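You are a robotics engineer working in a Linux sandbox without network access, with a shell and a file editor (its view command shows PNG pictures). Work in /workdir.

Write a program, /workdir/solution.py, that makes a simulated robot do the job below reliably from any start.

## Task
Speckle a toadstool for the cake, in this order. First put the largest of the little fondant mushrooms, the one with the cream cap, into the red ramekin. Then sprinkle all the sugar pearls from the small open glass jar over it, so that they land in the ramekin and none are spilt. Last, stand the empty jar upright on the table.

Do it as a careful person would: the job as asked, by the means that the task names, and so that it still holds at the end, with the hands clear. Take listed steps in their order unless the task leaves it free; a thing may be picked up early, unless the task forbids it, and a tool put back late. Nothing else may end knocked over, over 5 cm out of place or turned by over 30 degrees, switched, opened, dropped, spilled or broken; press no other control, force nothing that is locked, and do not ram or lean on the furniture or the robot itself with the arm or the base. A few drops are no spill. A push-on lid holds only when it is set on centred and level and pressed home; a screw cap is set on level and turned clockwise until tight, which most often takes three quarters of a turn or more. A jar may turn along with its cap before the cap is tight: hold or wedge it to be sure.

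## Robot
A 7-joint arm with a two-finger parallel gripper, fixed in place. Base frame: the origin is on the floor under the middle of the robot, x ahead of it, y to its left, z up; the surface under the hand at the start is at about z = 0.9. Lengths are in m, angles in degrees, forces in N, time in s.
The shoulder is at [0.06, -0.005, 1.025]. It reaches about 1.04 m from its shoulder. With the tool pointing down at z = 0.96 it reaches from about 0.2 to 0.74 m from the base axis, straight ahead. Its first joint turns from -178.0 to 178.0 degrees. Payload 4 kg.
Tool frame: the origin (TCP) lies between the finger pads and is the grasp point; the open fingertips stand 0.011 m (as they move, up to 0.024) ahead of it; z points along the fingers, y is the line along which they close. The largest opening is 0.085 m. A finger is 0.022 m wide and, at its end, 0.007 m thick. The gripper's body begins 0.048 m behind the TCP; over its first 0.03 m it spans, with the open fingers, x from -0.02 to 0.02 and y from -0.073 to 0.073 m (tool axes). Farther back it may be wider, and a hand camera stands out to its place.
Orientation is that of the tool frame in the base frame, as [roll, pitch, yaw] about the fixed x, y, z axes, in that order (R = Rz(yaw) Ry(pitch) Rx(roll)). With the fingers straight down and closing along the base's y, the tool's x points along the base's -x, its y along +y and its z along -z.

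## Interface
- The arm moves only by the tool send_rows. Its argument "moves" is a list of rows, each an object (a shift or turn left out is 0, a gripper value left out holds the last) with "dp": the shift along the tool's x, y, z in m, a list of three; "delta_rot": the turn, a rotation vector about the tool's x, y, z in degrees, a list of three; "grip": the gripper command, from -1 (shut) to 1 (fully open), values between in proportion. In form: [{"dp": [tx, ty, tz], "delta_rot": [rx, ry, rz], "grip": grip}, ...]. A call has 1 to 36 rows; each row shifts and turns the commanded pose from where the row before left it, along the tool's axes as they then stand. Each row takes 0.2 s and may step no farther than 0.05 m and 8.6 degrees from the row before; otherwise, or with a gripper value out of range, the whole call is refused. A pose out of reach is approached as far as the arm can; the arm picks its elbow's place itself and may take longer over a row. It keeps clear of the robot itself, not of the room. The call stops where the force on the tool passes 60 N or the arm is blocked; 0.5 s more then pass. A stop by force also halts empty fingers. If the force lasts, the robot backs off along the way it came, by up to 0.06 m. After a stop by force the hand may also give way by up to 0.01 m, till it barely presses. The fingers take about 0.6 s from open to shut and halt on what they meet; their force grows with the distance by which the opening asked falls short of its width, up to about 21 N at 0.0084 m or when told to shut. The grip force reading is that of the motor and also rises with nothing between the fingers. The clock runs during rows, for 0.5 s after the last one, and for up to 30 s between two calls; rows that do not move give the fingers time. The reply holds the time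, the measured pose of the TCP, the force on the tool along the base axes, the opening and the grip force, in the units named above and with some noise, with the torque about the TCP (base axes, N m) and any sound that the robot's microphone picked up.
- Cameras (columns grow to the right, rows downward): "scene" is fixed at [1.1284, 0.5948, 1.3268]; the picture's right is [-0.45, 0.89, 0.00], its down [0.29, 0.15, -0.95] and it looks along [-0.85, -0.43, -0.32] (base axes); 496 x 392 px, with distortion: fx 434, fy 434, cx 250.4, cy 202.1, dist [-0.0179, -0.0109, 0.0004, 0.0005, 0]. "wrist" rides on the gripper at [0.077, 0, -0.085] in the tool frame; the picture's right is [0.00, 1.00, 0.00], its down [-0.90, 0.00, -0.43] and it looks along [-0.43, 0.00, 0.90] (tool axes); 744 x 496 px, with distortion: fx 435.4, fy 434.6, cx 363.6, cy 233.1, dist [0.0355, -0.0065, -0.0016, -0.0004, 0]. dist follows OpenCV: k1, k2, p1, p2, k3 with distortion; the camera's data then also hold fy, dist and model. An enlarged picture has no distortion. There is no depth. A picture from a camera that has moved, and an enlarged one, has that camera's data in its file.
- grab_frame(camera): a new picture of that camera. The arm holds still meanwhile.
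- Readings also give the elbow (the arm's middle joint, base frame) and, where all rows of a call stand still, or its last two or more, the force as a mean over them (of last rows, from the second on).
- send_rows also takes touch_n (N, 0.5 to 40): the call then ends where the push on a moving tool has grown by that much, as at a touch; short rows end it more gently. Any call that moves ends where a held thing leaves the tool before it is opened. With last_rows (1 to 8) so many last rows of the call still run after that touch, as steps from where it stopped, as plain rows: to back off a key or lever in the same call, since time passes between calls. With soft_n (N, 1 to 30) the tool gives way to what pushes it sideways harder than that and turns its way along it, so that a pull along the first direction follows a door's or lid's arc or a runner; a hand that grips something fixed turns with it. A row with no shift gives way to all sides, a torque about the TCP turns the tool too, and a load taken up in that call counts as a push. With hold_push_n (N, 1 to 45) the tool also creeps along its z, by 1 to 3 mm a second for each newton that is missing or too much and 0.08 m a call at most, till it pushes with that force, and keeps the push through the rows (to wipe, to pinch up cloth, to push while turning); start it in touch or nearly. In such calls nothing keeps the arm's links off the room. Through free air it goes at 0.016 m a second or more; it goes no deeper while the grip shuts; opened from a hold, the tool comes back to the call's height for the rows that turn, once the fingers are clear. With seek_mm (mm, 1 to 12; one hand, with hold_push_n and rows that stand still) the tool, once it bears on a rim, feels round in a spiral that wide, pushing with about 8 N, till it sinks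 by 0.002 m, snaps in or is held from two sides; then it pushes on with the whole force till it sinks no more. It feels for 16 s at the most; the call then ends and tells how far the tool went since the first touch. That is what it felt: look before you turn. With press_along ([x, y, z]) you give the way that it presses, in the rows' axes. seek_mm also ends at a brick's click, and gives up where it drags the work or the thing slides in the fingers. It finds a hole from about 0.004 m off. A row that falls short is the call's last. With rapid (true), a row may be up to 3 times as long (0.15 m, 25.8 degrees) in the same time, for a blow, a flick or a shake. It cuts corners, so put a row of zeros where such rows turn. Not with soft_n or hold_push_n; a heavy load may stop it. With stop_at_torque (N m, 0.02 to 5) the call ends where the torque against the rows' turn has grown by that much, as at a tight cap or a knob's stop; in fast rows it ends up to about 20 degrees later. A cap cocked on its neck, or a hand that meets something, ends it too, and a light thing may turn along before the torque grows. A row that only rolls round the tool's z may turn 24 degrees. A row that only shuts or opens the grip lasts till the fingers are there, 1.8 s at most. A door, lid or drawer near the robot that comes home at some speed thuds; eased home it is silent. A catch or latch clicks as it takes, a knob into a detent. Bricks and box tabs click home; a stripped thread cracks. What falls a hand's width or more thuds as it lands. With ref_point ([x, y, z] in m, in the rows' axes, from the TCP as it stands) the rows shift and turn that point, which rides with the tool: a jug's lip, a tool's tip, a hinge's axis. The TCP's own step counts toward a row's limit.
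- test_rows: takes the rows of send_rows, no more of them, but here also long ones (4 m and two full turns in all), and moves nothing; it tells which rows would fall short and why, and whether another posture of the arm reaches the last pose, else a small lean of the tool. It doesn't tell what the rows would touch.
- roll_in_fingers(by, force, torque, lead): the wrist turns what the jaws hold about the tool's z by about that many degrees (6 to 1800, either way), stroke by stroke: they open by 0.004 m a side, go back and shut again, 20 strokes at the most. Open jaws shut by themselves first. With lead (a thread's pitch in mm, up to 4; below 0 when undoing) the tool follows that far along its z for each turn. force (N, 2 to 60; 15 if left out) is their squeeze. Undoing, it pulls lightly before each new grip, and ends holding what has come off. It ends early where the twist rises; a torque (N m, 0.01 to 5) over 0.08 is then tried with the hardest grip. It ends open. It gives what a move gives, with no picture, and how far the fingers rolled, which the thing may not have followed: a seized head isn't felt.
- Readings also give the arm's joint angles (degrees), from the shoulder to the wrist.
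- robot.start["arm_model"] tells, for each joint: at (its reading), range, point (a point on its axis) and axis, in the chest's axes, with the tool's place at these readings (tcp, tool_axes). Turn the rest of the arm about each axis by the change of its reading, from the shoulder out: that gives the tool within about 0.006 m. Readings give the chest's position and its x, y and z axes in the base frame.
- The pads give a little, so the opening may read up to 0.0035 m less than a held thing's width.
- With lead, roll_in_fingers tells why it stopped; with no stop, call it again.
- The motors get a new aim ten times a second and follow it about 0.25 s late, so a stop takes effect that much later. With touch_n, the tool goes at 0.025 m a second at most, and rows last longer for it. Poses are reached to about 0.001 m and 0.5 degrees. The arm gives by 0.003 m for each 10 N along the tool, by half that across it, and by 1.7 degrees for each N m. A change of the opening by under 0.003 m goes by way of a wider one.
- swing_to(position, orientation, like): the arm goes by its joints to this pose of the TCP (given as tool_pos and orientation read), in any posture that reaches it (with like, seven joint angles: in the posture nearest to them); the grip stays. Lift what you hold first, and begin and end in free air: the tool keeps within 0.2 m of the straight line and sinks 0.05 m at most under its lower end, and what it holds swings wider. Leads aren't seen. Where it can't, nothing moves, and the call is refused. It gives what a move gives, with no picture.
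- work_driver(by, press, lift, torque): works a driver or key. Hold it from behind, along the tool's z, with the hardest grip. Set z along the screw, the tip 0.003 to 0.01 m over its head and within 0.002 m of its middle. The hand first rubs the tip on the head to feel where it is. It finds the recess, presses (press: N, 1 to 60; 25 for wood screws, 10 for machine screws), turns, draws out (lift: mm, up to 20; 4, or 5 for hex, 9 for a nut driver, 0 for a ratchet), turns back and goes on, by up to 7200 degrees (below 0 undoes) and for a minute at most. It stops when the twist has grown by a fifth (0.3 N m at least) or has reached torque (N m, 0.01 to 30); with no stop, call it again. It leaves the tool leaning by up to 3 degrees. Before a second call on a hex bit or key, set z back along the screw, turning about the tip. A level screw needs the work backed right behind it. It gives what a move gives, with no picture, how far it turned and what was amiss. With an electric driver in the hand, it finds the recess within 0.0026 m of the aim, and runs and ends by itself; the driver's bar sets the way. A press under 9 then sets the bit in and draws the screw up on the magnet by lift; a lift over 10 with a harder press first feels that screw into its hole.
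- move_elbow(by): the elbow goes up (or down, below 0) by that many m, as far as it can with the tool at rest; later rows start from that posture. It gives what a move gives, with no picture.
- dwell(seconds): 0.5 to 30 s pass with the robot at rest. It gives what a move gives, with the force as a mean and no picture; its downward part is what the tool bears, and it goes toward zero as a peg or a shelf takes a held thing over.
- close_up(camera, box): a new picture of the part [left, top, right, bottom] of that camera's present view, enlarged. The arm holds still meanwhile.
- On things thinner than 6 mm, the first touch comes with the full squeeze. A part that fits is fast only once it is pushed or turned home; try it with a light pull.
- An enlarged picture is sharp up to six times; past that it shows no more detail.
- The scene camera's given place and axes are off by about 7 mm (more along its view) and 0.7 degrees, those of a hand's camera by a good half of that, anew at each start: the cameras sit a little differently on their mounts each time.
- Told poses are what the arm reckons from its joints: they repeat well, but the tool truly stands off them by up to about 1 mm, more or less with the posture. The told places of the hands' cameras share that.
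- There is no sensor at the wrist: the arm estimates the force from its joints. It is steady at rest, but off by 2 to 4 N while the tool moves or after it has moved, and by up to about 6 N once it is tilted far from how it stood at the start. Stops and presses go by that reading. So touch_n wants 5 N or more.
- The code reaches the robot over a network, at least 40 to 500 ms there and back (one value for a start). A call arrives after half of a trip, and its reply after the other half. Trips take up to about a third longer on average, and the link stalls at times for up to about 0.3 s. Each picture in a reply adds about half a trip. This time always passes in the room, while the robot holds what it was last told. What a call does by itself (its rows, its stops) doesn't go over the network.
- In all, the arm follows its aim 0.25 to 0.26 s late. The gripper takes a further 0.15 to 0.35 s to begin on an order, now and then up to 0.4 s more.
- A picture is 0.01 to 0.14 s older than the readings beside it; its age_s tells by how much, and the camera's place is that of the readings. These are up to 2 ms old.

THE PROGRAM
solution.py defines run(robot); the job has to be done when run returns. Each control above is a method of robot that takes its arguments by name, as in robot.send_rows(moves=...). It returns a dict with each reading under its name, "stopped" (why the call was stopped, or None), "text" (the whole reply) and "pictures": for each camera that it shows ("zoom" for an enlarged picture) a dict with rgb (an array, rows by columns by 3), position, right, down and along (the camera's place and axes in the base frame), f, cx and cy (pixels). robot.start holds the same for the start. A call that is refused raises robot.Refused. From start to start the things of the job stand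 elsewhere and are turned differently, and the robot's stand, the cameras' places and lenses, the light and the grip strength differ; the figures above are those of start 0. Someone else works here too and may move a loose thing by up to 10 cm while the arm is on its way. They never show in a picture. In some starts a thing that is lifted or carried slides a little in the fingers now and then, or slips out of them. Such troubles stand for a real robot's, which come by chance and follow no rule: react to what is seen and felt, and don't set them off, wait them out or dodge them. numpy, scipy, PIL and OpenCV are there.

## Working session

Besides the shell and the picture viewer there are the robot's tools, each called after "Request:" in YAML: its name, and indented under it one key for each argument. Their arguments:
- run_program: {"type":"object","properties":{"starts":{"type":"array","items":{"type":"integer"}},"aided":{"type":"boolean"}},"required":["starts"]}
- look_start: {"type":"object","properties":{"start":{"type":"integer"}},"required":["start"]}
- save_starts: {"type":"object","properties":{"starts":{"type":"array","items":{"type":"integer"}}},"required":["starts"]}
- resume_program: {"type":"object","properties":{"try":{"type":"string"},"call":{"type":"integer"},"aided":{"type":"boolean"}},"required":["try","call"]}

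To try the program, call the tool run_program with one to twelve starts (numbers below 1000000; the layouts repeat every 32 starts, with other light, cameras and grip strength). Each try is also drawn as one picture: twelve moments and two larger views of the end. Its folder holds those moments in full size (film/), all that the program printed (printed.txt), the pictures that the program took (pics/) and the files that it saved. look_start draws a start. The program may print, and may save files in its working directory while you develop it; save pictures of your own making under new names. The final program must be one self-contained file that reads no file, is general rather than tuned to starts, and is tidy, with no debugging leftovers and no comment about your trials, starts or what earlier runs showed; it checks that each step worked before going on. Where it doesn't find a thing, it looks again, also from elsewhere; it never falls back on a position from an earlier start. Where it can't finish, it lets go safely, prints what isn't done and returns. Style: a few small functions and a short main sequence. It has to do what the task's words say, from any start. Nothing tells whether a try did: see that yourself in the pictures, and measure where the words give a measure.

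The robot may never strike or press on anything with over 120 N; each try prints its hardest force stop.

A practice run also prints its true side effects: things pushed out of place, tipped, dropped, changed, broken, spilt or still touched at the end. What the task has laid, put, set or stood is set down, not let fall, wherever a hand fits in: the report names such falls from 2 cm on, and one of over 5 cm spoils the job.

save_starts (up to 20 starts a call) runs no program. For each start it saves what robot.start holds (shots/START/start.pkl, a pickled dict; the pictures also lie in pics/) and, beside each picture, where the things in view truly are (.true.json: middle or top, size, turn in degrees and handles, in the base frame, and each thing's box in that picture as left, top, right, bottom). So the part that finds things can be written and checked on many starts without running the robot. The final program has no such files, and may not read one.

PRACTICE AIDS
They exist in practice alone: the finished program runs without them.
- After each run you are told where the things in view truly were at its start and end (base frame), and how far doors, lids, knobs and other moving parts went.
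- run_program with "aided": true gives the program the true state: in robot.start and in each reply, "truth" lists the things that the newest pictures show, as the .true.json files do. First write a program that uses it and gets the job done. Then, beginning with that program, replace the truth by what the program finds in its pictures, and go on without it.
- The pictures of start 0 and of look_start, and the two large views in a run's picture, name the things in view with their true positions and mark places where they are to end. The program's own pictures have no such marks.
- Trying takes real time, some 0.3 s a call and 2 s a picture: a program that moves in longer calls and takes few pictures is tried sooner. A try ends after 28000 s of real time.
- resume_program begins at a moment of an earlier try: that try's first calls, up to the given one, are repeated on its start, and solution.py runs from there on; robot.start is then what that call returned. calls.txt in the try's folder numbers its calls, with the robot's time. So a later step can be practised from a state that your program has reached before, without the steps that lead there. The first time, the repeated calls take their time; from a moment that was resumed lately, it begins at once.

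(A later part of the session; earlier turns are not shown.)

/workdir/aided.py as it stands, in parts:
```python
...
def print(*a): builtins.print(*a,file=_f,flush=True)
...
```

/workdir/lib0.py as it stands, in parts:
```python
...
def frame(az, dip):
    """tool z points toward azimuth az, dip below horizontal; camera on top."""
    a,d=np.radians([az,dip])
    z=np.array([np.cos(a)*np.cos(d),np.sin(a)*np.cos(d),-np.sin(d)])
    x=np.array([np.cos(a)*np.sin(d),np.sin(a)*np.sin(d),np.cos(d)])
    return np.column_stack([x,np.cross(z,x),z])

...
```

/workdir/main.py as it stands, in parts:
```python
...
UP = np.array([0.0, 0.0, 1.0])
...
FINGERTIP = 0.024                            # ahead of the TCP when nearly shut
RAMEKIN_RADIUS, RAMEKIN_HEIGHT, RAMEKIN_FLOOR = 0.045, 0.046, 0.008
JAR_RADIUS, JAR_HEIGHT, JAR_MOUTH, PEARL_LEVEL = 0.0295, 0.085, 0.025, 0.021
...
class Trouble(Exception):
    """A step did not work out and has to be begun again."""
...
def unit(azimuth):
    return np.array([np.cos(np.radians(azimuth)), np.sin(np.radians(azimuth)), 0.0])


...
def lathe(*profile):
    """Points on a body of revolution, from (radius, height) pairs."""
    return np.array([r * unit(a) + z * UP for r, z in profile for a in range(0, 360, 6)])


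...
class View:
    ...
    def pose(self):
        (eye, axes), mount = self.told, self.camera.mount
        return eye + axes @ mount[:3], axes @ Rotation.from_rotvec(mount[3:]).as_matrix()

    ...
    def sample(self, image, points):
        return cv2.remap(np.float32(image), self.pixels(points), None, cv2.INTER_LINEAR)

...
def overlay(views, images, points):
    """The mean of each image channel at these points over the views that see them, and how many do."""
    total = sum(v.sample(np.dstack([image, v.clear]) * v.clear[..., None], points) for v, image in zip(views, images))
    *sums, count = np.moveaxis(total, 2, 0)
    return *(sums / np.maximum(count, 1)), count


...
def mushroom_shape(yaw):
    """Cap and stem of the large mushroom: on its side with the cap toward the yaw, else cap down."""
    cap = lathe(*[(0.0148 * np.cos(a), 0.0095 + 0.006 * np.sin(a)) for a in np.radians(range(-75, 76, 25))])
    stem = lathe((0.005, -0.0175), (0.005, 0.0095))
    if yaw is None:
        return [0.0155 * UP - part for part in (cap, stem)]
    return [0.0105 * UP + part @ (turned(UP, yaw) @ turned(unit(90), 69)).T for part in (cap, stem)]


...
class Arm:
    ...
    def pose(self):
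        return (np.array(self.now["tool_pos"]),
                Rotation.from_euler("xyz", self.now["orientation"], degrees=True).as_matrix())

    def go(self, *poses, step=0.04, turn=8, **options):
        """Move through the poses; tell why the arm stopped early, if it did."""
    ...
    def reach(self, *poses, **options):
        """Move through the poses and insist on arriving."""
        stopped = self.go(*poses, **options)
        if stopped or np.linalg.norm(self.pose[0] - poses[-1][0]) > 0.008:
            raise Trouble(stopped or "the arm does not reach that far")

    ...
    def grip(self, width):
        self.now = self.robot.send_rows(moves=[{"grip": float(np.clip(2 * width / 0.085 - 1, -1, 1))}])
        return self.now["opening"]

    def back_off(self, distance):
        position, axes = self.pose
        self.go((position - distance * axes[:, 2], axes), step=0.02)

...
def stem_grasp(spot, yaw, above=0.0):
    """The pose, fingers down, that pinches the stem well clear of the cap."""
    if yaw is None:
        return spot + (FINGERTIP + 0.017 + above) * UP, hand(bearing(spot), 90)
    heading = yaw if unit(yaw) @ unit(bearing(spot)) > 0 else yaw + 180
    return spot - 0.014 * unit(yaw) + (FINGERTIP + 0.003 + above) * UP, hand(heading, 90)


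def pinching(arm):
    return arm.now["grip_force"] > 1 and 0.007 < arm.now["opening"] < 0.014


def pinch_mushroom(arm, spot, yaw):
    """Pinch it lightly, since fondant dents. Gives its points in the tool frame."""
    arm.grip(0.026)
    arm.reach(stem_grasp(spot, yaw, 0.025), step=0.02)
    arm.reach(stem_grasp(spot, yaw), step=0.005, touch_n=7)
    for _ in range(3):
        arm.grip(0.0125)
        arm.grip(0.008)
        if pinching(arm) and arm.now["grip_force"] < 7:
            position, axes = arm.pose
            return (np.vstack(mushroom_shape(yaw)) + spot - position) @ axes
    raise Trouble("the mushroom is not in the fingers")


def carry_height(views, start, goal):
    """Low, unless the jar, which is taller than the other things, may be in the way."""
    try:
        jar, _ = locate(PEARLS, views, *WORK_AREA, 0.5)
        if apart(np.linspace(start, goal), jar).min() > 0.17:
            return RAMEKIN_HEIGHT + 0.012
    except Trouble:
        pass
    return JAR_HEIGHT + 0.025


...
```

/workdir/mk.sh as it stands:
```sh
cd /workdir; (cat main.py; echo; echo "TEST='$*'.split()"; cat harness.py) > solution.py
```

Request:
resume_program:
  try: "028_start1029"
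  call: 111

```text
start 1029: the program ran to its end; ended at 1879 s after 1121 calls; force stops 0; side effects: fondant mushroom broken; sugar pearls is still touched; picture: runs/039_start1029/film.png
truly, at the start (base frame, m): fondant mushroom middle [0.506, -0.044, 0.913], turned -150.0 degrees; ramekin middle [0.605, 0.324, 0.923], turned -135.0 degrees; open jar of sugar pearls middle [0.32, -0.069, 0.942], turned 93.0 degrees; work table top [0.509, 0.325, 0.9], turned 135.0 degrees; ganache lump middle [0.347, 0.054, 0.921], turned -173.0 degrees; chocolatey teaspoon middle [0.395, 0.044, 0.924], turned 119.0 degrees; fine paintbrush middle [0.49, -0.092, 0.904], turned -170.0 degrees; paint plate middle [0.341, 0.124, 0.91], turned 135.0 degrees; fondant mushroom middle [0.545, -0.057, 0.907], turned 155.0 degrees; fondant mushroom middle [0.56, -0.024, 0.908], turned -39.0 degrees; white chocolate button middle [0.556, 0.0, 0.904], turned 135.0 degrees; phone side button middle [0.466, -0.209, 0.905], slid to -0.0 (shut 0.0, open 0.001); blue plunger middle [0.607, -0.064, 0.931], slid to -0.0 (shut 0.0, open 0.005); white chocolate button middle [0.571, -0.003, 0.904], turned 135.0 degrees; white chocolate chunk middle [0.181, 0.038, 0.906], turned 147.0 degrees; white chocolate button middle [0.581, 0.026, 0.904], turned 135.0 degrees
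truly, at the end (base frame, m): fondant mushroom middle [0.607, 0.322, 0.921], turned -146.0 degrees; ramekin middle [0.605, 0.324, 0.923], turned -135.0 degrees; open jar of sugar pearls middle [0.321, -0.064, 0.942], turned 90.0 degrees; work table top [0.509, 0.325, 0.9], turned 135.0 degrees; ganache lump middle [0.347, 0.054, 0.921], turned -173.0 degrees; chocolatey teaspoon middle [0.395, 0.044, 0.924], turned 119.0 degrees; fine paintbrush middle [0.49, -0.092, 0.904], turned -170.0 degrees; white chocolate chunk middle [0.181, 0.038, 0.906], turned 147.0 degrees; paint plate middle [0.341, 0.124, 0.91], turned 135.0 degrees; fondant mushroom middle [0.545, -0.057, 0.907], turned 155.0 degrees; fondant mushroom middle [0.56, -0.024, 0.908], turned -39.0 degrees; white chocolate button middle [0.556, 0.0, 0.904], turned 135.0 degrees; phone middle [0.511, -0.225, 0.905], turned 128.0 degrees; white chocolate button middle [0.571, -0.003, 0.904], turned 135.0 degrees; fondant mushroom middle [0.592, -0.116, 0.91], turned -21.0 degrees; white chocolate button middle [0.588, -0.005, 0.904], turned 135.0 degrees
truly, parts that move: phone side button slides from 0 (shut) to 1 (open) mm: -0 at the start, -0 to -0 on the way, -0 at the end; blue plunger slides from 0 (shut) to 5 (open) mm: -0 at the start, -0 to -0 on the way, -0 at the end
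0.0615 1 touching 40 top [5.0, 5.0, 5.0, 5.0, 5.0, 4.0, 4.0, 4.0] free []
0.0615 2 touching 40 top [5.0, 5.0, 5.0, 4.0, 4.0, 4.0, 4.0, 4.0] free []
0.0615 3 touching 40 top [5.0, 5.0, 5.0, 4.0, 4.0, 4.0, 4.0, 4.0] free []
0.064 1 touching 40 top [5.0, 4.0, 4.0, 4.0, 4.0, 4.0, 4.0, 4.0] free []
0.064 2 touching 40 top [5.0, 5.0, 5.0, 5.0, 4.0, 4.0, 4.0, 4.0] free []
0.064 3 touching 40 top [5.0, 4.0, 4.0, 4.0, 4.0, 4.0, 4.0, 4.0] free []
0.07 1 touching 40 top [5.0, 5.0, 5.0, 4.0, 4.0, 4.0, 4.0, 4.0] free []
0.07 2 touching 40 top [5.0, 5.0, 4.0, 4.0, 4.0, 4.0, 4.0, 4.0] free []
0.07 3 touching 40 top [5.0, 5.0, 5.0, 5.0, 5.0, 4.0, 4.0, 4.0] free []
0.085 1 touching 40 top [5.0, 4.0, 4.0, 4.0, 4.0, 4.0, 4.0, 4.0] free []
0.085 2 touching 40 top [4.0, 4.0, 4.0, 4.0, 4.0, 4.0, 4.0, 4.0] free []
0.085 3 touching 40 top [2.0, 2.0, 2.0, 2.0, 2.0, 2.0, 2.0, 2.0] free []
```

```bash
cd /workdir && cat > pin.sh <<'EOS'
(sed '/^def run(robot)/,$d' main.py; cat <<EOF
def g(w): return float(np.clip(2*w/0.085-1,-1,1))
def run(robot):
    arm=Arm(robot); k=[1]
    def show(): return f"{arm.now['opening']*1e4:.0f}/{arm.now['grip_force']:.0f}"
    def rows(ws,move=0.0001):
        mv=[]
        for w in ws:
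            k[0]*=-1; mv.append({'dp':[0,0,move*k[0]],'grip':g(w)})
        arm.now=robot.send_rows(moves=mv)
    low=0
    for i in range($1):
        $2
        print(show(),end=' ')
        low=low+1 if arm.now['opening']<0.0085 and arm.now['grip_force']<1 else 0
        if low>2: break
EOF
) > solution.py
EOS
sh pin.sh 70 "arm.grip(.024); arm.grip(.008)"
```

```text
(no output)
```

Request:
resume_program:
  try: "028_start1029"
  call: 29

```text
start 1029: the program ran to its end; ended at 254 s after 140 calls; force stops 0; side effects: fondant mushroom broken; fondant mushroom is still touched; picture: runs/040_start1029/film.png
truly, at the start (base frame, m): fondant mushroom middle [0.506, -0.044, 0.913], turned -150.0 degrees; ramekin middle [0.605, 0.324, 0.923], turned -135.0 degrees; open jar of sugar pearls middle [0.32, -0.069, 0.942], turned 93.0 degrees; work table top [0.509, 0.325, 0.9], turned 135.0 degrees; ganache lump middle [0.347, 0.054, 0.921], turned -173.0 degrees; chocolatey teaspoon middle [0.395, 0.044, 0.924], turned 119.0 degrees; fine paintbrush middle [0.49, -0.092, 0.904], turned -170.0 degrees; paint plate middle [0.341, 0.124, 0.91], turned 135.0 degrees; fondant mushroom middle [0.545, -0.057, 0.907], turned 155.0 degrees; fondant mushroom middle [0.56, -0.024, 0.908], turned -39.0 degrees; white chocolate button middle [0.556, 0.0, 0.904], turned 135.0 degrees; phone side button middle [0.466, -0.209, 0.905], slid to -0.0 (shut 0.0, open 0.001); blue plunger middle [0.607, -0.064, 0.931], slid to -0.0 (shut 0.0, open 0.005); white chocolate button middle [0.571, -0.003, 0.904], turned 135.0 degrees; white chocolate chunk middle [0.181, 0.038, 0.906], turned 147.0 degrees; white chocolate button middle [0.581, 0.026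, 0.904], turned 135.0 degrees
truly, at the end (base frame, m): fondant mushroom middle [0.507, -0.042, 0.913], turned -151.0 degrees; ramekin middle [0.605, 0.324, 0.923], turned -135.0 degrees; open jar of sugar pearls middle [0.32, -0.069, 0.942], turned 93.0 degrees; work table top [0.509, 0.325, 0.9], turned 135.0 degrees; fine paintbrush middle [0.49, -0.092, 0.904], turned -170.0 degrees; fondant mushroom middle [0.545, -0.057, 0.907], turned 155.0 degrees; fondant mushroom middle [0.56, -0.024, 0.908], turned -39.0 degrees; white chocolate button middle [0.556, 0.0, 0.904], turned 135.0 degrees; white chocolate button middle [0.571, -0.003, 0.904], turned 135.0 degrees; white chocolate button middle [0.588, -0.005, 0.904], turned 135.0 degrees; blue plunger middle [0.607, -0.064, 0.931], slid to -0.0 (shut 0.0, open 0.005); fondant mushroom middle [0.592, -0.116, 0.91], turned -21.0 degrees; flower plunger mould middle [0.607, -0.064, 0.913], turned 135.0 degrees; white chocolate button middle [0.602, -0.015, 0.904], turned 135.0 degrees; white chocolate button middle [0.581, 0.026, 0.904], turned 135.0 degrees; chocolatey teaspoon middle [0.395, 0.044, 0.924], turned 119.0 degrees
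truly, parts that move: phone side button slides from 0 (shut) to 1 (open) mm: -0 at the start, -0 to -0 on the way, -0 at the end; blue plunger slides from 0 (shut) to 5 (open) mm: -0 at the start, -0 to -0 on the way, -0 at the end
76/20 83/1 83/0 89/0 83/1 83/0 79/4 83/1 83/0 79/4 83/2 83/0 79/4 83/1 83/0 79/4 83/1 83/0 79/3 83/1 83/0 79/4 83/1 83/0 89/0 83/1 83/0 79/4 83/1 83/0 79/4 83/1 83/1 89/0 83/2 83/0 79/4 83/1 83/0 79/3 83/1 83/0 89/0 83/1 83/0 79/3 83/1 83/0 79/4 83/1 83/0 89/0 83/1 83/0 79/4 83/2 83/0 89/0 83/1 83/0 79/3 83/1 83/0 79/3 83/2 83/0 89/0 83/0 83/0 79/4
```

```bash
cd /workdir && cat > pin.sh <<'EOS'
(sed '/^def run(robot)/,$d' main.py; cat <<EOF
def g(w): return float(np.clip(2*w/0.085-1,-1,1))
def run(robot):
    arm=Arm(robot); k=[1]; rng=np.random.default_rng(${3:-0}); p,R=arm.pose
    def show(): return f"{arm.now['opening']*1e4:.0f}/{arm.now['grip_force']:.0f}"
    def rows(ws,move=0.0001):
        mv=[]
        for w in ws:
            k[0]*=-1; mv.append({'dp':[0,0,move*k[0]],'grip':g(w)})
        arm.now=robot.send_rows(moves=mv)
    low=0
    for i in range($1):
        arm.grip(0.02+0.002*rng.random()); arm.go((p+R[:,1]*rng.uniform(-.001,.001),R))
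        $2
        print(show(),end=' ')
        low=low+1 if arm.now['opening']<0.0088 or arm.now['grip_force']>15 else 0
        if low>3: break
EOF
) > solution.py
EOS
sh pin.sh 70 "rows(np.linspace(.016,.0075,30))"
```

```text
(no output)
```

Request:
resume_program:
  try: "028_start1029"
  call: 29

```text
start 1029: the program ran to its end; ended at 793 s after 201 calls; force stops 0; side effects: fondant mushroom broken; fondant mushroom is still touched; picture: runs/041_start1029/film.png
truly, at the start (base frame, m): fondant mushroom middle [0.506, -0.044, 0.913], turned -150.0 degrees; ramekin middle [0.605, 0.324, 0.923], turned -135.0 degrees; open jar of sugar pearls middle [0.32, -0.069, 0.942], turned 93.0 degrees; work table top [0.509, 0.325, 0.9], turned 135.0 degrees; ganache lump middle [0.347, 0.054, 0.921], turned -173.0 degrees; chocolatey teaspoon middle [0.395, 0.044, 0.924], turned 119.0 degrees; fine paintbrush middle [0.49, -0.092, 0.904], turned -170.0 degrees; paint plate middle [0.341, 0.124, 0.91], turned 135.0 degrees; fondant mushroom middle [0.545, -0.057, 0.907], turned 155.0 degrees; fondant mushroom middle [0.56, -0.024, 0.908], turned -39.0 degrees; white chocolate button middle [0.556, 0.0, 0.904], turned 135.0 degrees; phone side button middle [0.466, -0.209, 0.905], slid to -0.0 (shut 0.0, open 0.001); blue plunger middle [0.607, -0.064, 0.931], slid to -0.0 (shut 0.0, open 0.005); white chocolate button middle [0.571, -0.003, 0.904], turned 135.0 degrees; white chocolate chunk middle [0.181, 0.038, 0.906], turned 147.0 degrees; white chocolate button middle [0.581, 0.026, 0.904], turned 135.0 degrees
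truly, at the end (base frame, m): fondant mushroom middle [0.514, -0.039, 0.913], turned -150.0 degrees; ramekin middle [0.605, 0.324, 0.923], turned -135.0 degrees; open jar of sugar pearls middle [0.32, -0.069, 0.942], turned 93.0 degrees; work table top [0.509, 0.325, 0.9], turned 135.0 degrees; fine paintbrush middle [0.49, -0.092, 0.904], turned -170.0 degrees; fondant mushroom middle [0.545, -0.057, 0.907], turned 155.0 degrees; fondant mushroom middle [0.56, -0.024, 0.908], turned -39.0 degrees; white chocolate button middle [0.556, 0.0, 0.904], turned 135.0 degrees; white chocolate button middle [0.571, -0.003, 0.904], turned 135.0 degrees; white chocolate button middle [0.588, -0.005, 0.904], turned 135.0 degrees; blue plunger middle [0.607, -0.064, 0.931], slid to -0.0 (shut 0.0, open 0.005); flower plunger mould middle [0.607, -0.064, 0.913], turned 135.0 degrees; fondant mushroom middle [0.592, -0.116, 0.91], turned -21.0 degrees; white chocolate button middle [0.602, -0.015, 0.904], turned 135.0 degrees; white chocolate button middle [0.581, 0.026, 0.904], turned 135.0 degrees; chocolatey teaspoon middle [0.395, 0.044, 0.924], turned 119.0 degrees
truly, parts that move: phone side button slides from 0 (shut) to 1 (open) mm: -0 at the start, -0 to -0 on the way, -0 at the end; blue plunger slides from 0 (shut) to 5 (open) mm: -0 at the start, -0 to -0 on the way, -0 at the end
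79/19 92/0 92/0 83/1 89/0 89/0 83/2 83/0 92/0 83/2 224/0 83/1 89/0 83/3 92/0 92/0 83/0 172/3 89/0 224/0 83/1 83/2 224/2 96/0 83/2 89/1 89/0 83/0 83/1 92/0 89/0 92/0 89/0 89/0 92/0 83/1 89/0 89/0 83/1 83/2 83/1 129/2 96/0 89/0 89/1 83/2 89/0 83/4 89/0 83/2 83/2 224/0 83/2 83/3 89/0 83/4 89/0 96/0 92/0 92/0 89/0 92/0 89/0 83/2 83/1 83/2 83/1
```

```bash
cd /workdir && cat > cap.sh <<'EOS'
(sed '/^def run(robot)/,$d' main.py; cat <<EOF
def run(robot):
    arm=Arm(robot); rng=np.random.default_rng(${2:-0})
    def show(): return f"{arm.now['opening']*1e4:.0f}/{arm.now['grip_force']:.0f}"
    def pic(n): cv2.imwrite(n+'.png',robot.close_up(camera='wrist',box=[220,160,520,360])['pictures']['zoom']['rgb'][...,::-1])
    p,R=arm.pose; q=p+0.019*unit(30)+0.005*UP
    arm.go((p+0.03*UP,R),step=0.01); arm.grip(0.04); arm.go((q+0.025*UP,R),(q,R),step=0.01)
    pic('a')
    for b,n in [$1]:
        print(b,end=': ')
        for i in range(n):
            arm.grip(0.034+0.004*rng.random()); arm.grip(b); print(show(),end=' ')
        print()
    pic('b'); arm.back_off(0.03); print(show()); pic('c')
EOF
) > solution.py
EOS
sh cap.sh "(.0275,50),"
```

```text
(no output)
```

Request:
resume_program:
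  try: "028_start1029"
  call: 29

```text
start 1029: the program ran to its end; ended at 199 s after 107 calls; force stops 0; side effects: fondant mushroom broken; picture: runs/042_start1029/film.png
truly, at the start (base frame, m): fondant mushroom middle [0.506, -0.044, 0.913], turned -150.0 degrees; ramekin middle [0.605, 0.324, 0.923], turned -135.0 degrees; open jar of sugar pearls middle [0.32, -0.069, 0.942], turned 93.0 degrees; work table top [0.509, 0.325, 0.9], turned 135.0 degrees; ganache lump middle [0.347, 0.054, 0.921], turned -173.0 degrees; chocolatey teaspoon middle [0.395, 0.044, 0.924], turned 119.0 degrees; fine paintbrush middle [0.49, -0.092, 0.904], turned -170.0 degrees; paint plate middle [0.341, 0.124, 0.91], turned 135.0 degrees; fondant mushroom middle [0.545, -0.057, 0.907], turned 155.0 degrees; fondant mushroom middle [0.56, -0.024, 0.908], turned -39.0 degrees; white chocolate button middle [0.556, 0.0, 0.904], turned 135.0 degrees; phone side button middle [0.466, -0.209, 0.905], slid to -0.0 (shut 0.0, open 0.001); blue plunger middle [0.607, -0.064, 0.931], slid to -0.0 (shut 0.0, open 0.005); white chocolate button middle [0.571, -0.003, 0.904], turned 135.0 degrees; white chocolate chunk middle [0.181, 0.038, 0.906], turned 147.0 degrees; white chocolate button middle [0.581, 0.026, 0.904], turned 135.0 degrees
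truly, at the end (base frame, m): fondant mushroom middle [0.505, -0.043, 0.913], turned -149.0 degrees; ramekin middle [0.605, 0.324, 0.923], turned -135.0 degrees; open jar of sugar pearls middle [0.32, -0.069, 0.942], turned 93.0 degrees; work table top [0.509, 0.325, 0.9], turned 135.0 degrees; fondant mushroom middle [0.545, -0.057, 0.907], turned 155.0 degrees; fondant mushroom middle [0.56, -0.024, 0.908], turned -39.0 degrees; fine paintbrush middle [0.49, -0.092, 0.904], turned -170.0 degrees; white chocolate button middle [0.556, 0.0, 0.904], turned 135.0 degrees; white chocolate button middle [0.571, -0.003, 0.904], turned 135.0 degrees; white chocolate button middle [0.588, -0.005, 0.904], turned 135.0 degrees; blue plunger middle [0.607, -0.064, 0.931], slid to -0.0 (shut 0.0, open 0.005); white chocolate button middle [0.599, -0.036, 0.904], turned 135.0 degrees; white chocolate button middle [0.602, -0.015, 0.904], turned 135.0 degrees; flower plunger mould middle [0.607, -0.064, 0.913], turned 135.0 degrees; white chocolate button middle [0.581, 0.026, 0.904], turned 135.0 degrees; fondant mushroom middle [0.592, -0.116, 0.91], turned -21.0 degrees
truly, parts that move: phone side button slides from 0 (shut) to 1 (open) mm: -0 at the start, -0 to -0 on the way, -0 at the end; blue plunger slides from 0 (shut) to 5 (open) mm: -0 at the start, -0 to -0 on the way, -0 at the end
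0.0275: 281/6 281/5 261/28 271/0 271/0 271/0 271/0 271/0 271/0 271/0 271/0 271/0 271/0 271/0 271/0 271/0 271/0 271/0 271/0 271/0 271/0 271/0 271/0 271/0 271/0 271/0 271/0 271/0 271/0 271/0 271/0 271/0 271/0 271/0 271/0 271/0 271/0 271/0 271/0 271/0 271/0 271/0 271/0 271/0 271/0 271/0 271/0 271/0 271/0 271/0 
271/0
```

```bash
cd /workdir && cat > pin.sh <<'EOS'
(sed '/^def run(robot)/,$d' main.py; cat <<EOF
def run(robot):
    arm=Arm(robot); rng=np.random.default_rng(${3:-0}); p,R=arm.pose
    def show(): return f"{arm.now['opening']*1e4:.0f}/{arm.now['grip_force']:.1f}"
    for i in range($1):
        arm.grip(0.02+0.006*rng.random()); arm.go((p+R[:,1]*rng.uniform(-.001,.001),R))
        for w in $2:
            arm.grip(w+0.004); arm.grip(w)
            if arm.now['grip_force']>0.8 and arm.now['opening']<0.011: break
        s=show(); q=arm.pose[0]
        arm.go((q+0.004*UP,R)); s2=show(); arm.go((q,R),step=0.002)
        print(f"{w*1e4:.0f}:{s}>{s2}",end=' ')
        if arm.now['opening']<0.0085: break
EOF
) > solution.py
EOS
sh pin.sh 40 "np.arange(0.0098,0.0079,-0.0001)"
```

```text
(no output)
```

Request:
resume_program:
  try: "028_start1029"
  call: 29

```text
start 1029: the program ran to its end; ended at 1079 s after 694 calls; force stops 0; side effects: fondant mushroom is still touched; picture: runs/043_start1029/film.png
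truly, at the start (base frame, m): fondant mushroom middle [0.506, -0.044, 0.913], turned -150.0 degrees; ramekin middle [0.605, 0.324, 0.923], turned -135.0 degrees; open jar of sugar pearls middle [0.32, -0.069, 0.942], turned 93.0 degrees; work table top [0.509, 0.325, 0.9], turned 135.0 degrees; ganache lump middle [0.347, 0.054, 0.921], turned -173.0 degrees; chocolatey teaspoon middle [0.395, 0.044, 0.924], turned 119.0 degrees; fine paintbrush middle [0.49, -0.092, 0.904], turned -170.0 degrees; paint plate middle [0.341, 0.124, 0.91], turned 135.0 degrees; fondant mushroom middle [0.545, -0.057, 0.907], turned 155.0 degrees; fondant mushroom middle [0.56, -0.024, 0.908], turned -39.0 degrees; white chocolate button middle [0.556, 0.0, 0.904], turned 135.0 degrees; phone side button middle [0.466, -0.209, 0.905], slid to -0.0 (shut 0.0, open 0.001); blue plunger middle [0.607, -0.064, 0.931], slid to -0.0 (shut 0.0, open 0.005); white chocolate button middle [0.571, -0.003, 0.904], turned 135.0 degrees; white chocolate chunk middle [0.181, 0.038, 0.906], turned 147.0 degrees; white chocolate button middle [0.581, 0.026, 0.904], turned 135.0 degrees
truly, at the end (base frame, m): fondant mushroom middle [0.516, -0.037, 0.913], turned -151.0 degrees; ramekin middle [0.605, 0.324, 0.923], turned -135.0 degrees; open jar of sugar pearls middle [0.32, -0.069, 0.942], turned 93.0 degrees; work table top [0.509, 0.325, 0.9], turned 135.0 degrees; fine paintbrush middle [0.49, -0.092, 0.904], turned -170.0 degrees; fondant mushroom middle [0.545, -0.057, 0.907], turned 155.0 degrees; fondant mushroom middle [0.56, -0.024, 0.908], turned -39.0 degrees; white chocolate button middle [0.556, 0.0, 0.904], turned 135.0 degrees; white chocolate button middle [0.571, -0.003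, 0.904], turned 135.0 degrees; white chocolate button middle [0.588, -0.005, 0.904], turned 135.0 degrees; blue plunger middle [0.607, -0.064, 0.931], slid to -0.0 (shut 0.0, open 0.005); flower plunger mould middle [0.607, -0.064, 0.913], turned 135.0 degrees; fondant mushroom middle [0.592, -0.116, 0.91], turned -21.0 degrees; white chocolate button middle [0.602, -0.015, 0.904], turned 135.0 degrees; white chocolate button middle [0.581, 0.026, 0.904], turned 135.0 degrees; chocolatey teaspoon middle [0.395, 0.044, 0.924], turned 119.0 degrees
truly, parts that move: phone side button slides from 0 (shut) to 1 (open) mm: -0 at the start, -0 to -0 on the way, -0 at the end; blue plunger slides from 0 (shut) to 5 (open) mm: -0 at the start, -0 to -0 on the way, -0 at the end
87:96/1.1>96/1.2 96:92/1.4>92/1.7 94:96/2.8>92/2.2 86:92/2.7>92/5.4 87:96/1.8>96/1.6 92:96/1.3>96/0.5 98:92/1.6>92/1.6 87:92/2.8>92/3.6 93:96/3.5>92/2.6 94:96/1.0>96/0.7 93:96/0.9>96/0.8 88:96/1.3>92/1.6 90:96/1.3>96/1.6 90:96/0.9>96/0.9 90:96/2.4>92/1.7 88:96/1.2>96/0.8 96:96/0.9>96/1.2 87:92/2.2>92/2.1 96:96/0.9>96/1.1 98:96/1.0>96/0.9 91:92/2.7>92/3.3 94:96/3.1>92/2.6 95:96/2.2>92/1.4 87:96/1.2>92/1.2 95:96/1.0>96/1.5 93:96/1.0>96/0.7 87:96/0.9>96/0.6 91:92/3.1>92/2.8 95:92/1.0>92/0.9 98:96/1.1>92/1.5 98:96/1.1>96/0.7 98:92/1.6>92/1.9 95:96/1.1>96/0.6 98:96/1.4>96/1.5 93:96/0.9>96/0.9 87:96/1.5>96/1.3 92:96/2.2>92/1.7 92:99/2.7>92/3.1 88:96/2.1>92/4.0 96:96/1.4>96/0.9
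```

```bash
cd /workdir && cp main.py main_v1.py && python3 - <<'EOF'
s=open('main.py').read()
old=s[s.index("def pinching(arm):"):s.index("def carry_height(")]
new='''def pinching(arm):
    return arm.now["grip_force"] > 0.4 and 0.007 < arm.now["opening"] < 0.011


def pinch_mushroom(arm, spot, yaw):
    """Close ever so slightly narrower until the stem is felt, since fondant is easily crushed.

    Gives the mushroom's points in the tool frame.
    """
    arm.grip(0.026)
    arm.reach(stem_grasp(spot, yaw, 0.025), step=0.02)
    arm.reach(stem_grasp(spot, yaw), step=0.005, touch_n=7)
    for width in STEM_WIDTH * np.linspace(0.98, 0.76, 28):
        arm.grip(width + 0.004)
        arm.grip(width)
        if pinching(arm) and 1.2 < arm.now["grip_force"] < 7:
            position, axes = arm.pose
            return (np.vstack(mushroom_shape(yaw)) + spot - position) @ axes
    raise Trouble("the mushroom is not in the fingers")


'''
s=s.replace(old,new)
s=s.replace("RAMEKIN_RADIUS, RAMEKIN_HEIGHT, RAMEKIN_FLOOR = ","STEM_WIDTH = 0.01\nRAMEKIN_RADIUS, RAMEKIN_HEIGHT, RAMEKIN_FLOOR = ")
s=s.replace("stem = lathe((0.005, -0.0175), (0.005, 0.0095))","stem = lathe((STEM_WIDTH / 2, -0.0175), (STEM_WIDTH / 2, 0.0095))")
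old="""    total = sum(v.sample(np.dstack([image, v.clear]) * v.clear[..., None], points) for v, image in zip(views, images))
"""
new="""    total = sum(v.sample(np.dstack([image, v.clear]) * v.clear[..., None], points)
                for v, image in zip(views, images))
"""
assert old in s
s=s.replace(old,new)
open('main.py','w').write(s)
EOF
awk 'length>118{print FILENAME": "FNR": "length}' main.py; sh mk.sh short
cat > pm.sh <<'EOS'
for d in runs/$1_start*; do python3 - $d <<'EOF'
import sys,re
d=sys.argv[1]; L=open(d+'/trace.txt').read().splitlines(); o=[]; n=0; on=False
for l in L:
    g=re.search(r"\[([-\d., ]+)\] \[.*op ([\d.]+) ([\d.]+)",l)
    if g:
        z=float(g[1].split(',')[2]); op,F=float(g[2]),float(g[3])
        if op<0.011:
            if z<0.93 and F<=1.2 and not on: n+=1
            else: on=True; o.append(f"{(z-.9)*1e3:.0f}:{op*1e4:.0f}/{F}")
    elif 'TRUE M' in l and on: o.append('M('+' '.join(re.findall(r"[-\d.]+|None",l)[2:])+')')
print(d[-8:],'tries',n,*o[:16],open(d+'/printed.txt').read().replace('\n',';')[:100].replace('Attempt 1: short;Attempt 2: short;Attempt 3: short;Attempt 4: short;Attempt 5: short;','').replace('Not done: the p',''))
EOF
done
EOS
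```

```text
main.py: 574: 119
```

Request:
run_program:
  starts: [1029,19,26,23,24,30]
  aided: true

```text
start 1029: the program ran to its end; ended at 109 s after 64 calls; force stops 0; side effects: none; picture: runs/044_start1029/film.png
truly, at the start (base frame, m): fondant mushroom middle [0.506, -0.044, 0.913], turned -150.0 degrees; ramekin middle [0.605, 0.324, 0.923], turned -135.0 degrees; open jar of sugar pearls middle [0.32, -0.069, 0.942], turned 93.0 degrees; work table top [0.509, 0.325, 0.9], turned 135.0 degrees; ganache lump middle [0.347, 0.054, 0.921], turned -173.0 degrees; chocolatey teaspoon middle [0.395, 0.044, 0.924], turned 119.0 degrees; fine paintbrush middle [0.49, -0.092, 0.904], turned -170.0 degrees; paint plate middle [0.341, 0.124, 0.91], turned 135.0 degrees; fondant mushroom middle [0.545, -0.057, 0.907], turned 155.0 degrees; fondant mushroom middle [0.56, -0.024, 0.908], turned -39.0 degrees; white chocolate button middle [0.556, 0.0, 0.904], turned 135.0 degrees; phone side button middle [0.466, -0.209, 0.905], slid to -0.0 (shut 0.0, open 0.001); blue plunger middle [0.607, -0.064, 0.931], slid to -0.0 (shut 0.0, open 0.005); white chocolate button middle [0.571, -0.003, 0.904], turned 135.0 degrees; white chocolate chunk middle [0.181, 0.038, 0.906], turned 147.0 degrees; white chocolate button middle [0.581, 0.026, 0.904], turned 135.0 degrees
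truly, at the end (base frame, m): fondant mushroom middle [0.607, 0.323, 0.921], turned -146.0 degrees; ramekin middle [0.605, 0.324, 0.923], turned -134.0 degrees; open jar of sugar pearls middle [0.32, -0.069, 0.942], turned 93.0 degrees; work table top [0.509, 0.325, 0.9], turned 135.0 degrees; unpainted meringue drop middle [0.383, 0.362, 0.909], turned 144.0 degrees; unpainted meringue mushroom cap middle [0.38, 0.403, 0.91], turned 133.0 degrees; unpainted meringue drop middle [0.344, 0.328, 0.909], turned 144.0 degrees; unpainted meringue mushroom cap middle [0.338, 0.379, 0.911], turned 139.0 degrees; cling film scrap middle [0.638, 0.061, 0.903], its own corners [[0.68, 0.077, 0.906], [0.603, 0.09, 0.901], [0.598, 0.043, 0.907], [0.671, 0.03, 0.907]], 92% lying open; meringue stem middle [0.312, 0.346, 0.908], turned 137.0 degrees; unpainted meringue drop middle [0.331, 0.423, 0.91], turned 145.0 degrees; unpainted meringue mushroom cap middle [0.297, 0.299, 0.91], turned 137.0 degrees; white chocolate button middle [0.581, 0.026, 0.904], turned 135.0 degrees; unpainted meringue drop middle [0.308, 0.417, 0.91], turned 143.0 degrees; paint plate middle [0.341, 0.124, 0.91], turned 135.0 degrees; chocolatey teaspoon middle [0.395, 0.044, 0.924], turned 119.0 degrees
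truly, parts that move: phone side button slides from 0 (shut) to 1 (open) mm: -0 at the start, -0 to -0 on the way, -0 at the end; blue plunger slides from 0 (shut) to 5 (open) mm: -0 at the start, -0 to -0 on the way, -0 at the end
Attempt 1: short
Attempt 2: short
Attempt 3: short
Attempt 4: short
Attempt 5: short
Not done: the pearls are not all poured.

start 19: the program ran to its end; ended at 112 s after 66 calls; force stops 0; side effects: none; picture: runs/044_start19/film.png
truly, at the start (base frame, m): fondant mushroom middle [0.542, 0.062, 0.913], turned -150.0 degrees; ramekin middle [0.576, 0.342, 0.923], turned 78.0 degrees; open jar of sugar pearls middle [0.346, 0.016, 0.942], turned -21.0 degrees; work table top [0.544, 0.431, 0.9], turned 135.0 degrees; unpainted meringue drop middle [0.26, 0.298, 0.91], turned 131.0 degrees; wide paintbrush middle [0.249, 0.318, 0.909], turned 63.0 degrees; unpainted meringue drop middle [0.276, 0.34, 0.909], turned 146.0 degrees; unpainted meringue drop middle [0.225, 0.339, 0.912], turned 143.0 degrees; paint plate middle [0.376, 0.23, 0.91], turned 135.0 degrees; ganache lump middle [0.382, 0.16, 0.921], turned -173.0 degrees; meringue stem middle [0.173, 0.311, 0.909], turned 141.0 degrees; pink painted meringue drop middle [0.182, 0.339, 0.912], turned 131.0 degrees; white chocolate chunk middle [0.216, 0.144, 0.906], turned 147.0 degrees; unpainted meringue drop middle [0.257, 0.384, 0.909], turned 147.0 degrees; chocolatey teaspoon middle [0.431, 0.15, 0.924], turned 119.0 degrees; unpainted meringue drop middle [0.189, 0.368, 0.91], turned 137.0 degrees
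truly, at the end (base frame, m): fondant mushroom middle [0.577, 0.337, 0.921], turned -143.0 degrees; ramekin middle [0.576, 0.342, 0.923], turned 78.0 degrees; open jar of sugar pearls middle [0.346, 0.016, 0.942], turned -21.0 degrees; work table top [0.544, 0.431, 0.9], turned 135.0 degrees; unpainted meringue drop middle [0.418, 0.468, 0.909], turned 144.0 degrees; chocolatey teaspoon middle [0.431, 0.15, 0.924], turned 119.0 degrees; cling film scrap middle [0.673, 0.167, 0.903], its own corners [[0.716, 0.183, 0.906], [0.639, 0.197, 0.901], [0.634, 0.149, 0.907], [0.707, 0.136, 0.907]], 92% lying open; white chocolate button middle [0.617, 0.132, 0.904], turned 135.0 degrees; paint plate middle [0.376, 0.23, 0.91], turned 135.0 degrees; unpainted meringue drop middle [0.38, 0.434, 0.909], turned 144.0 degrees; white chocolate button middle [0.591, 0.106, 0.904], turned 135.0 degrees; unpainted meringue mushroom cap middle [0.415, 0.509, 0.91], turned 133.0 degrees; ganache lump middle [0.382, 0.16, 0.921], turned -173.0 degrees; white chocolate button middle [0.606, 0.103, 0.904], turned 135.0 degrees; white chocolate button middle [0.623, 0.101, 0.904], turned 135.0 degrees; unpainted meringue mushroom cap middle [0.333, 0.405, 0.91], turned 137.0 degrees
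truly, parts that move: phone side button slides from 0 (shut) to 1 (open) mm: -0 at the start, -0 to -0 on the way, -0 at the end; blue plunger slides from 0 (shut) to 5 (open) mm: -0 at the start, -0 to -0 on the way, -0 at the end
Attempt 1: short
Attempt 2: short
Attempt 3: short
Attempt 4: short
Attempt 5: short
Not done: the pearls are not all poured.

start 26: the program ran to its end; ended at 200 s after 141 calls; force stops 0; side effects: none; picture: runs/044_start26/film.png
truly, at the start (base frame, m): fondant mushroom middle [0.542, -0.009, 0.913], turned -150.0 degrees; ramekin middle [0.651, 0.279, 0.923], turned -142.0 degrees; open jar of sugar pearls middle [0.528, 0.112, 0.942], turned -53.0 degrees; work table top [0.544, 0.361, 0.9], turned 135.0 degrees; unpainted meringue drop middle [0.225, 0.268, 0.912], turned 143.0 degrees; wide paintbrush middle [0.249, 0.247, 0.909], turned 63.0 degrees; unpainted meringue drop middle [0.257, 0.313, 0.909], turned 147.0 degrees; unpainted meringue drop middle [0.189, 0.297, 0.91], turned 137.0 degrees; unpainted meringue drop middle [0.276, 0.269, 0.909], turned 146.0 degrees; meringue stem middle [0.242, 0.321, 0.906], turned 139.0 degrees; pink painted meringue drop middle [0.182, 0.269, 0.912], turned 131.0 degrees; unpainted meringue drop middle [0.26, 0.228, 0.91], turned 131.0 degrees; unpainted meringue drop middle [0.244, 0.369, 0.912], turned 123.0 degrees; unpainted meringue drop middle [0.185, 0.328, 0.908], turned 130.0 degrees; unpainted meringue drop middle [0.278, 0.358, 0.908], turned 129.0 degrees; meringue stem middle [0.173, 0.24, 0.909], turned 141.0 degrees
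truly, at the end (base frame, m): fondant mushroom middle [0.651, 0.275, 0.921], turned -152.0 degrees; ramekin middle [0.651, 0.279, 0.923], turned -142.0 degrees; open jar of sugar pearls middle [0.528, 0.112, 0.942], turned -53.0 degrees; work table top [0.544, 0.361, 0.9], turned 135.0 degrees; cling film scrap middle [0.673, 0.096, 0.903], its own corners [[0.716, 0.112, 0.906], [0.639, 0.126, 0.901], [0.634, 0.078, 0.907], [0.707, 0.066, 0.907]], 92% lying open; white chocolate button middle [0.617, 0.061, 0.904], turned 135.0 degrees; white chocolate button middle [0.591, 0.035, 0.904], turned 135.0 degrees; white chocolate button middle [0.606, 0.032, 0.904], turned 135.0 degrees; white chocolate button middle [0.623, 0.03, 0.904], turned 135.0 degrees; chocolatey teaspoon middle [0.431, 0.079, 0.924], turned 119.0 degrees; unpainted meringue drop middle [0.418, 0.397, 0.909], turned 144.0 degrees; fondant mushroom middle [0.595, 0.012, 0.908], turned -39.0 degrees; white chocolate button middle [0.638, 0.02, 0.904], turned 135.0 degrees; paint plate middle [0.376, 0.159, 0.91], turned 135.0 degrees; unpainted meringue drop middle [0.38, 0.363, 0.909], turned 144.0 degrees; white chocolate button middle [0.634, -0.001, 0.904], turned 135.0 degrees
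truly, parts that move: phone side button slides from 0 (shut) to 1 (open) mm: -0 at the start, -0 to -0 on the way, -0 at the end; blue plunger slides from 0 (shut) to 5 (open) mm: -0 at the start, -0 to -0 on the way, -0 at the end
Attempt 1: the mushroom has slipped
Attempt 1: short
Attempt 2: short
Attempt 3: short
Attempt 4: short
Attempt 5: short
Not done: the pearls are not all poured.

start 23: the program ran to its end; ended at 102 s after 72 calls; force stops 0; side effects: none; picture: runs/044_start23/film.png
truly, at the start (base frame, m): fondant mushroom middle [0.506, 0.027, 0.913], turned -150.0 degrees; ramekin middle [0.643, 0.437, 0.923], turned 170.0 degrees; open jar of sugar pearls middle [0.296, 0.027, 0.942], turned -119.0 degrees; work table top [0.509, 0.396, 0.9], turned 135.0 degrees; chocolatey teaspoon middle [0.395, 0.115, 0.924], turned 119.0 degrees; ganache lump middle [0.347, 0.125, 0.921], turned -173.0 degrees; paint plate middle [0.341, 0.194, 0.91], turned 135.0 degrees; white chocolate button middle [0.556, 0.071, 0.904], turned 135.0 degrees; fondant mushroom middle [0.56, 0.047, 0.908], turned -39.0 degrees; white chocolate button middle [0.581, 0.096, 0.904], turned 135.0 degrees; white chocolate button middle [0.571, 0.068, 0.904], turned 135.0 degrees; white chocolate button middle [0.588, 0.066, 0.904], turned 135.0 degrees; fondant mushroom middle [0.545, 0.014, 0.907], turned 155.0 degrees; fine paintbrush middle [0.49, -0.022, 0.904], turned -170.0 degrees; blue plunger middle [0.607, 0.007, 0.931], slid to -0.0 (shut 0.0, open 0.005); white chocolate button middle [0.602, 0.055, 0.904], turned 135.0 degrees
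truly, at the end (base frame, m): fondant mushroom middle [0.645, 0.435, 0.921], turned -140.0 degrees; ramekin middle [0.643, 0.437, 0.923], turned 170.0 degrees; open jar of sugar pearls middle [0.296, 0.027, 0.942], turned -119.0 degrees; work table top [0.509, 0.396, 0.9], turned 135.0 degrees; unpainted meringue drop middle [0.383, 0.433, 0.909], turned 144.0 degrees; unpainted meringue mushroom cap middle [0.38, 0.473, 0.91], turned 133.0 degrees; unpainted meringue mushroom cap middle [0.338, 0.449, 0.911], turned 139.0 degrees; unpainted meringue mushroom cap middle [0.297, 0.37, 0.91], turned 137.0 degrees; unpainted meringue drop middle [0.331, 0.493, 0.91], turned 145.0 degrees; cling film scrap middle [0.638, 0.132, 0.903], its own corners [[0.68, 0.147, 0.906], [0.603, 0.161, 0.901], [0.598, 0.114, 0.907], [0.671, 0.101, 0.907]], 92% lying open; paint plate middle [0.341, 0.194, 0.91], turned 135.0 degrees; chocolatey teaspoon middle [0.395, 0.115, 0.924], turned 119.0 degrees; unpainted meringue drop middle [0.308, 0.488, 0.91], turned 143.0 degrees; white chocolate button middle [0.581, 0.096, 0.904], turned 135.0 degrees; unpainted meringue mushroom cap middle [0.273, 0.442, 0.91], turned 125.0 degrees; white chocolate button middle [0.556, 0.071, 0.904], turned 135.0 degrees
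truly, parts that move: blue plunger slides from 0 (shut) to 5 (open) mm: -0 at the start, -0 to -0 on the way, -0 at the end; phone side button slides from 0 (shut) to 1 (open) mm: -0 at the start, -0 to -0 on the way, -0 at the end
Attempt 1: short
Attempt 2: short
Attempt 3: short
Attempt 4: short
Attempt 5: short
Not done: the pearls are not all poured.

start 24: the program ran to its end; ended at 190 s after 131 calls; force stops 0; side effects: none; picture: runs/044_start24/film.png
truly, at the start (base frame, m): fondant mushroom middle [0.471, -0.009, 0.913], turned -150.0 degrees; ramekin middle [0.472, 0.275, 0.923], turned 167.0 degrees; open jar of sugar pearls middle [0.295, -0.023, 0.942], turned 125.0 degrees; work table top [0.474, 0.361, 0.9], turned 135.0 degrees; chocolatey teaspoon middle [0.36, 0.079, 0.924], turned 119.0 degrees; ganache lump middle [0.312, 0.089, 0.921], turned -173.0 degrees; fine paintbrush middle [0.455, -0.057, 0.904], turned -170.0 degrees; paint plate middle [0.306, 0.159, 0.91], turned 135.0 degrees; fondant mushroom middle [0.525, 0.012, 0.908], turned -39.0 degrees; fondant mushroom middle [0.509, -0.021, 0.907], turned 155.0 degrees; white chocolate button middle [0.521, 0.035, 0.904], turned 135.0 degrees; blue plunger middle [0.571, -0.028, 0.931], slid to -0.0 (shut 0.0, open 0.005); white chocolate button middle [0.536, 0.032, 0.904], turned 135.0 degrees; white chocolate button middle [0.546, 0.061, 0.904], turned 135.0 degrees; white chocolate button middle [0.553, 0.03, 0.904], turned 135.0 degrees; white chocolate button middle [0.564, -0.001, 0.904], turned 135.0 degrees
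truly, at the end (base frame, m): fondant mushroom middle [0.473, 0.271, 0.921], turned -143.0 degrees; ramekin middle [0.472, 0.275, 0.923], turned 167.0 degrees; open jar of sugar pearls middle [0.295, -0.023, 0.942], turned 125.0 degrees; work table top [0.474, 0.361, 0.9], turned 135.0 degrees; unpainted meringue drop middle [0.347, 0.397, 0.909], turned 144.0 degrees; unpainted meringue drop middle [0.309, 0.363, 0.909], turned 144.0 degrees; paint plate middle [0.306, 0.159, 0.91], turned 135.0 degrees; chocolatey teaspoon middle [0.36, 0.079, 0.924], turned 119.0 degrees; unpainted meringue mushroom cap middle [0.344, 0.438, 0.91], turned 133.0 degrees; unpainted meringue mushroom cap middle [0.262, 0.334, 0.91], turned 137.0 degrees; unpainted meringue mushroom cap middle [0.303, 0.414, 0.911], turned 139.0 degrees; meringue stem middle [0.276, 0.381, 0.908], turned 137.0 degrees; ganache lump middle [0.312, 0.089, 0.921], turned -173.0 degrees; cling film scrap middle [0.603, 0.096, 0.903], its own corners [[0.645, 0.112, 0.906], [0.568, 0.126, 0.901], [0.563, 0.078, 0.907], [0.636, 0.066, 0.907]], 92% lying open; white chocolate button middle [0.546, 0.061, 0.904], turned 135.0 degrees; white chocolate button middle [0.521, 0.035, 0.904], turned 135.0 degrees
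truly, parts that move: blue plunger slides from 0 (shut) to 5 (open) mm: -0 at the start, -0 to -0 on the way, -0 at the end; phone side button slides from 0 (shut) to 1 (open) mm: -0 at the start, -0 to -0 on the way, -0 at the end
Attempt 1: the mushroom has slipped
Attempt 1: short
Attempt 2: short
Attempt 3: short
Attempt 4: short
Attempt 5: short
Not done: the pearls are not all poured.

start 30: the program ran to its end; ended at 121 s after 72 calls; force stops 0; side effects: none; picture: runs/044_start30/film.png
truly, at the start (base frame, m): fondant mushroom middle [0.577, 0.027, 0.913], turned -150.0 degrees; ramekin middle [0.595, 0.337, 0.923], turned 113.0 degrees; open jar of sugar pearls middle [0.38, 0.032, 0.942], turned 127.0 degrees; work table top [0.58, 0.396, 0.9], turned 135.0 degrees; yellow painted meringue drop middle [0.171, 0.305, 0.915], turned 138.0 degrees; meringue stem middle [0.16, 0.344, 0.909], turned 129.0 degrees; yellow painted meringue mushroom cap middle [0.11, 0.378, 0.91], turned 135.0 degrees; unpainted meringue drop middle [0.195, 0.38, 0.912], turned 128.0 degrees; unpainted meringue drop middle [0.144, 0.398, 0.91], turned 144.0 degrees; unpainted meringue drop middle [0.181, 0.412, 0.914], turned 138.0 degrees; unpainted meringue drop middle [0.224, 0.333, 0.91], turned 137.0 degrees; pink painted meringue drop middle [0.217, 0.304, 0.912], turned 131.0 degrees; unpainted meringue drop middle [0.22, 0.363, 0.908], turned 130.0 degrees; meringue stem middle [0.209, 0.276, 0.909], turned 141.0 degrees; half painted meringue drop middle [0.175, 0.445, 0.914], turned 139.0 degrees; unpainted meringue drop middle [0.223, 0.412, 0.911], turned 127.0 degrees
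truly, at the end (base frame, m): fondant mushroom middle [0.596, 0.335, 0.921], turned -145.0 degrees; ramekin middle [0.595, 0.337, 0.923], turned 113.0 degrees; open jar of sugar pearls middle [0.38, 0.032, 0.942], turned 127.0 degrees; work table top [0.58, 0.396, 0.9], turned 135.0 degrees; unpainted meringue drop middle [0.453, 0.433, 0.909], turned 144.0 degrees; unpainted meringue drop middle [0.415, 0.399, 0.909], turned 144.0 degrees; unpainted meringue mushroom cap middle [0.45, 0.473, 0.91], turned 133.0 degrees; paint plate middle [0.412, 0.194, 0.91], turned 135.0 degrees; unpainted meringue mushroom cap middle [0.409, 0.449, 0.911], turned 139.0 degrees; chocolatey teaspoon middle [0.466, 0.115, 0.924], turned 119.0 degrees; unpainted meringue mushroom cap middle [0.368, 0.37, 0.91], turned 137.0 degrees; meringue stem middle [0.382, 0.417, 0.908], turned 137.0 degrees; ganache lump middle [0.418, 0.125, 0.921], turned -173.0 degrees; cling film scrap middle [0.709, 0.132, 0.903], its own corners [[0.751, 0.147, 0.906], [0.674, 0.161, 0.901], [0.669, 0.114, 0.907], [0.742, 0.101, 0.907]], 92% lying open; white chocolate button middle [0.652, 0.096, 0.904], turned 135.0 degrees; unpainted meringue drop middle [0.401, 0.493, 0.91], turned 145.0 degrees
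truly, parts that move: phone side button slides from 0 (shut) to 1 (open) mm: -0 at the start, -0 to -0 on the way, -0 at the end; blue plunger slides from 0 (shut) to 5 (open) mm: -0 at the start, -0 to -0 on the way, -0 at the end
Attempt 1: short
Attempt 2: short
Attempt 3: short
Attempt 4: short
Attempt 5: short
Not done: the pearls are not all poured.
```

```bash
cd /workdir && sh pm.sh 044 | cut -c1-520; sed -n 574p main.py
```

```text
tart1029 tries 9 27:92/1.8 86:92/1.8 M(0.972 -151.0 7) 84:92/2.0 M(0.971 -147.0 6) 37:92/1.4 M(0.925 -147.0 6) M(0.921 -146.0 8) 
_start19 tries 9 27:92/1.7 85:92/1.8 M(0.971 -151.0 8) 84:92/1.8 M(0.971 -144.0 6) 39:92/1.6 M(0.926 -144.0 6) M(0.921 -143.0 8) 
_start23 tries 11 27:94/2.1 86:94/1.1 M(0.972 -150.0 8) 85:94/1.5 M(0.975 -141.0 14) M(0.975 -141.0 14) 39:94/1.7 M(0.929 -140.0 13) M(0.921 -140.0 8) 
_start24 tries 12 27:94/1.4 85:97/0.0 27:101/0.1 M(0.913 -144.0 8) 27:97/0.1 27:97/0.4 27:97/0.1 27:97/0.0 27:97/0.1 27:97/0.0 27:97/0.1 27:97/1.7 86:94/1.2 M(0.971 -148.0 8) 85:94/1.1 M(0.971 -144.0 8) Attempt 1: the mushroom has slipped;Attempt 1: short;Attempt 2: short;Attempt 3: short;Attempt 4: sh
_start26 tries 9 27:96/1.3 138:96/0.4 M(1.024 -150.0 7) M(0.913 -148.0 7) 26:96/0.1 M(0.913 -146.0 8) 26:96/0.1 26:96/0.1 26:96/0.0 M(0.913 -146.0 8) 26:96/0.0 26:96/0.1 26:96/0.0 M(0.913 -145.0 8) 26:96/0.0 M(0.913 -146.0 8) Attempt 1: the mushroom has slipped;Attempt 1: short;Attempt 2: short;Attempt 3: short;Attempt 4: sh
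_start30 tries 11 27:95/1.3 85:95/1.2 M(0.971 -150.0 7) 85:95/1.2 M(0.971 -145.0 6) M(0.972 -145.0 7) 40:95/1.0 M(0.926 -145.0 7) M(0.921 -145.0 8) 
        self.arm.swing((position, axes), [bearing(wrist) - 15 * side, 45, -25 * side, 100, -30 * side, 80, 140 * side])
```

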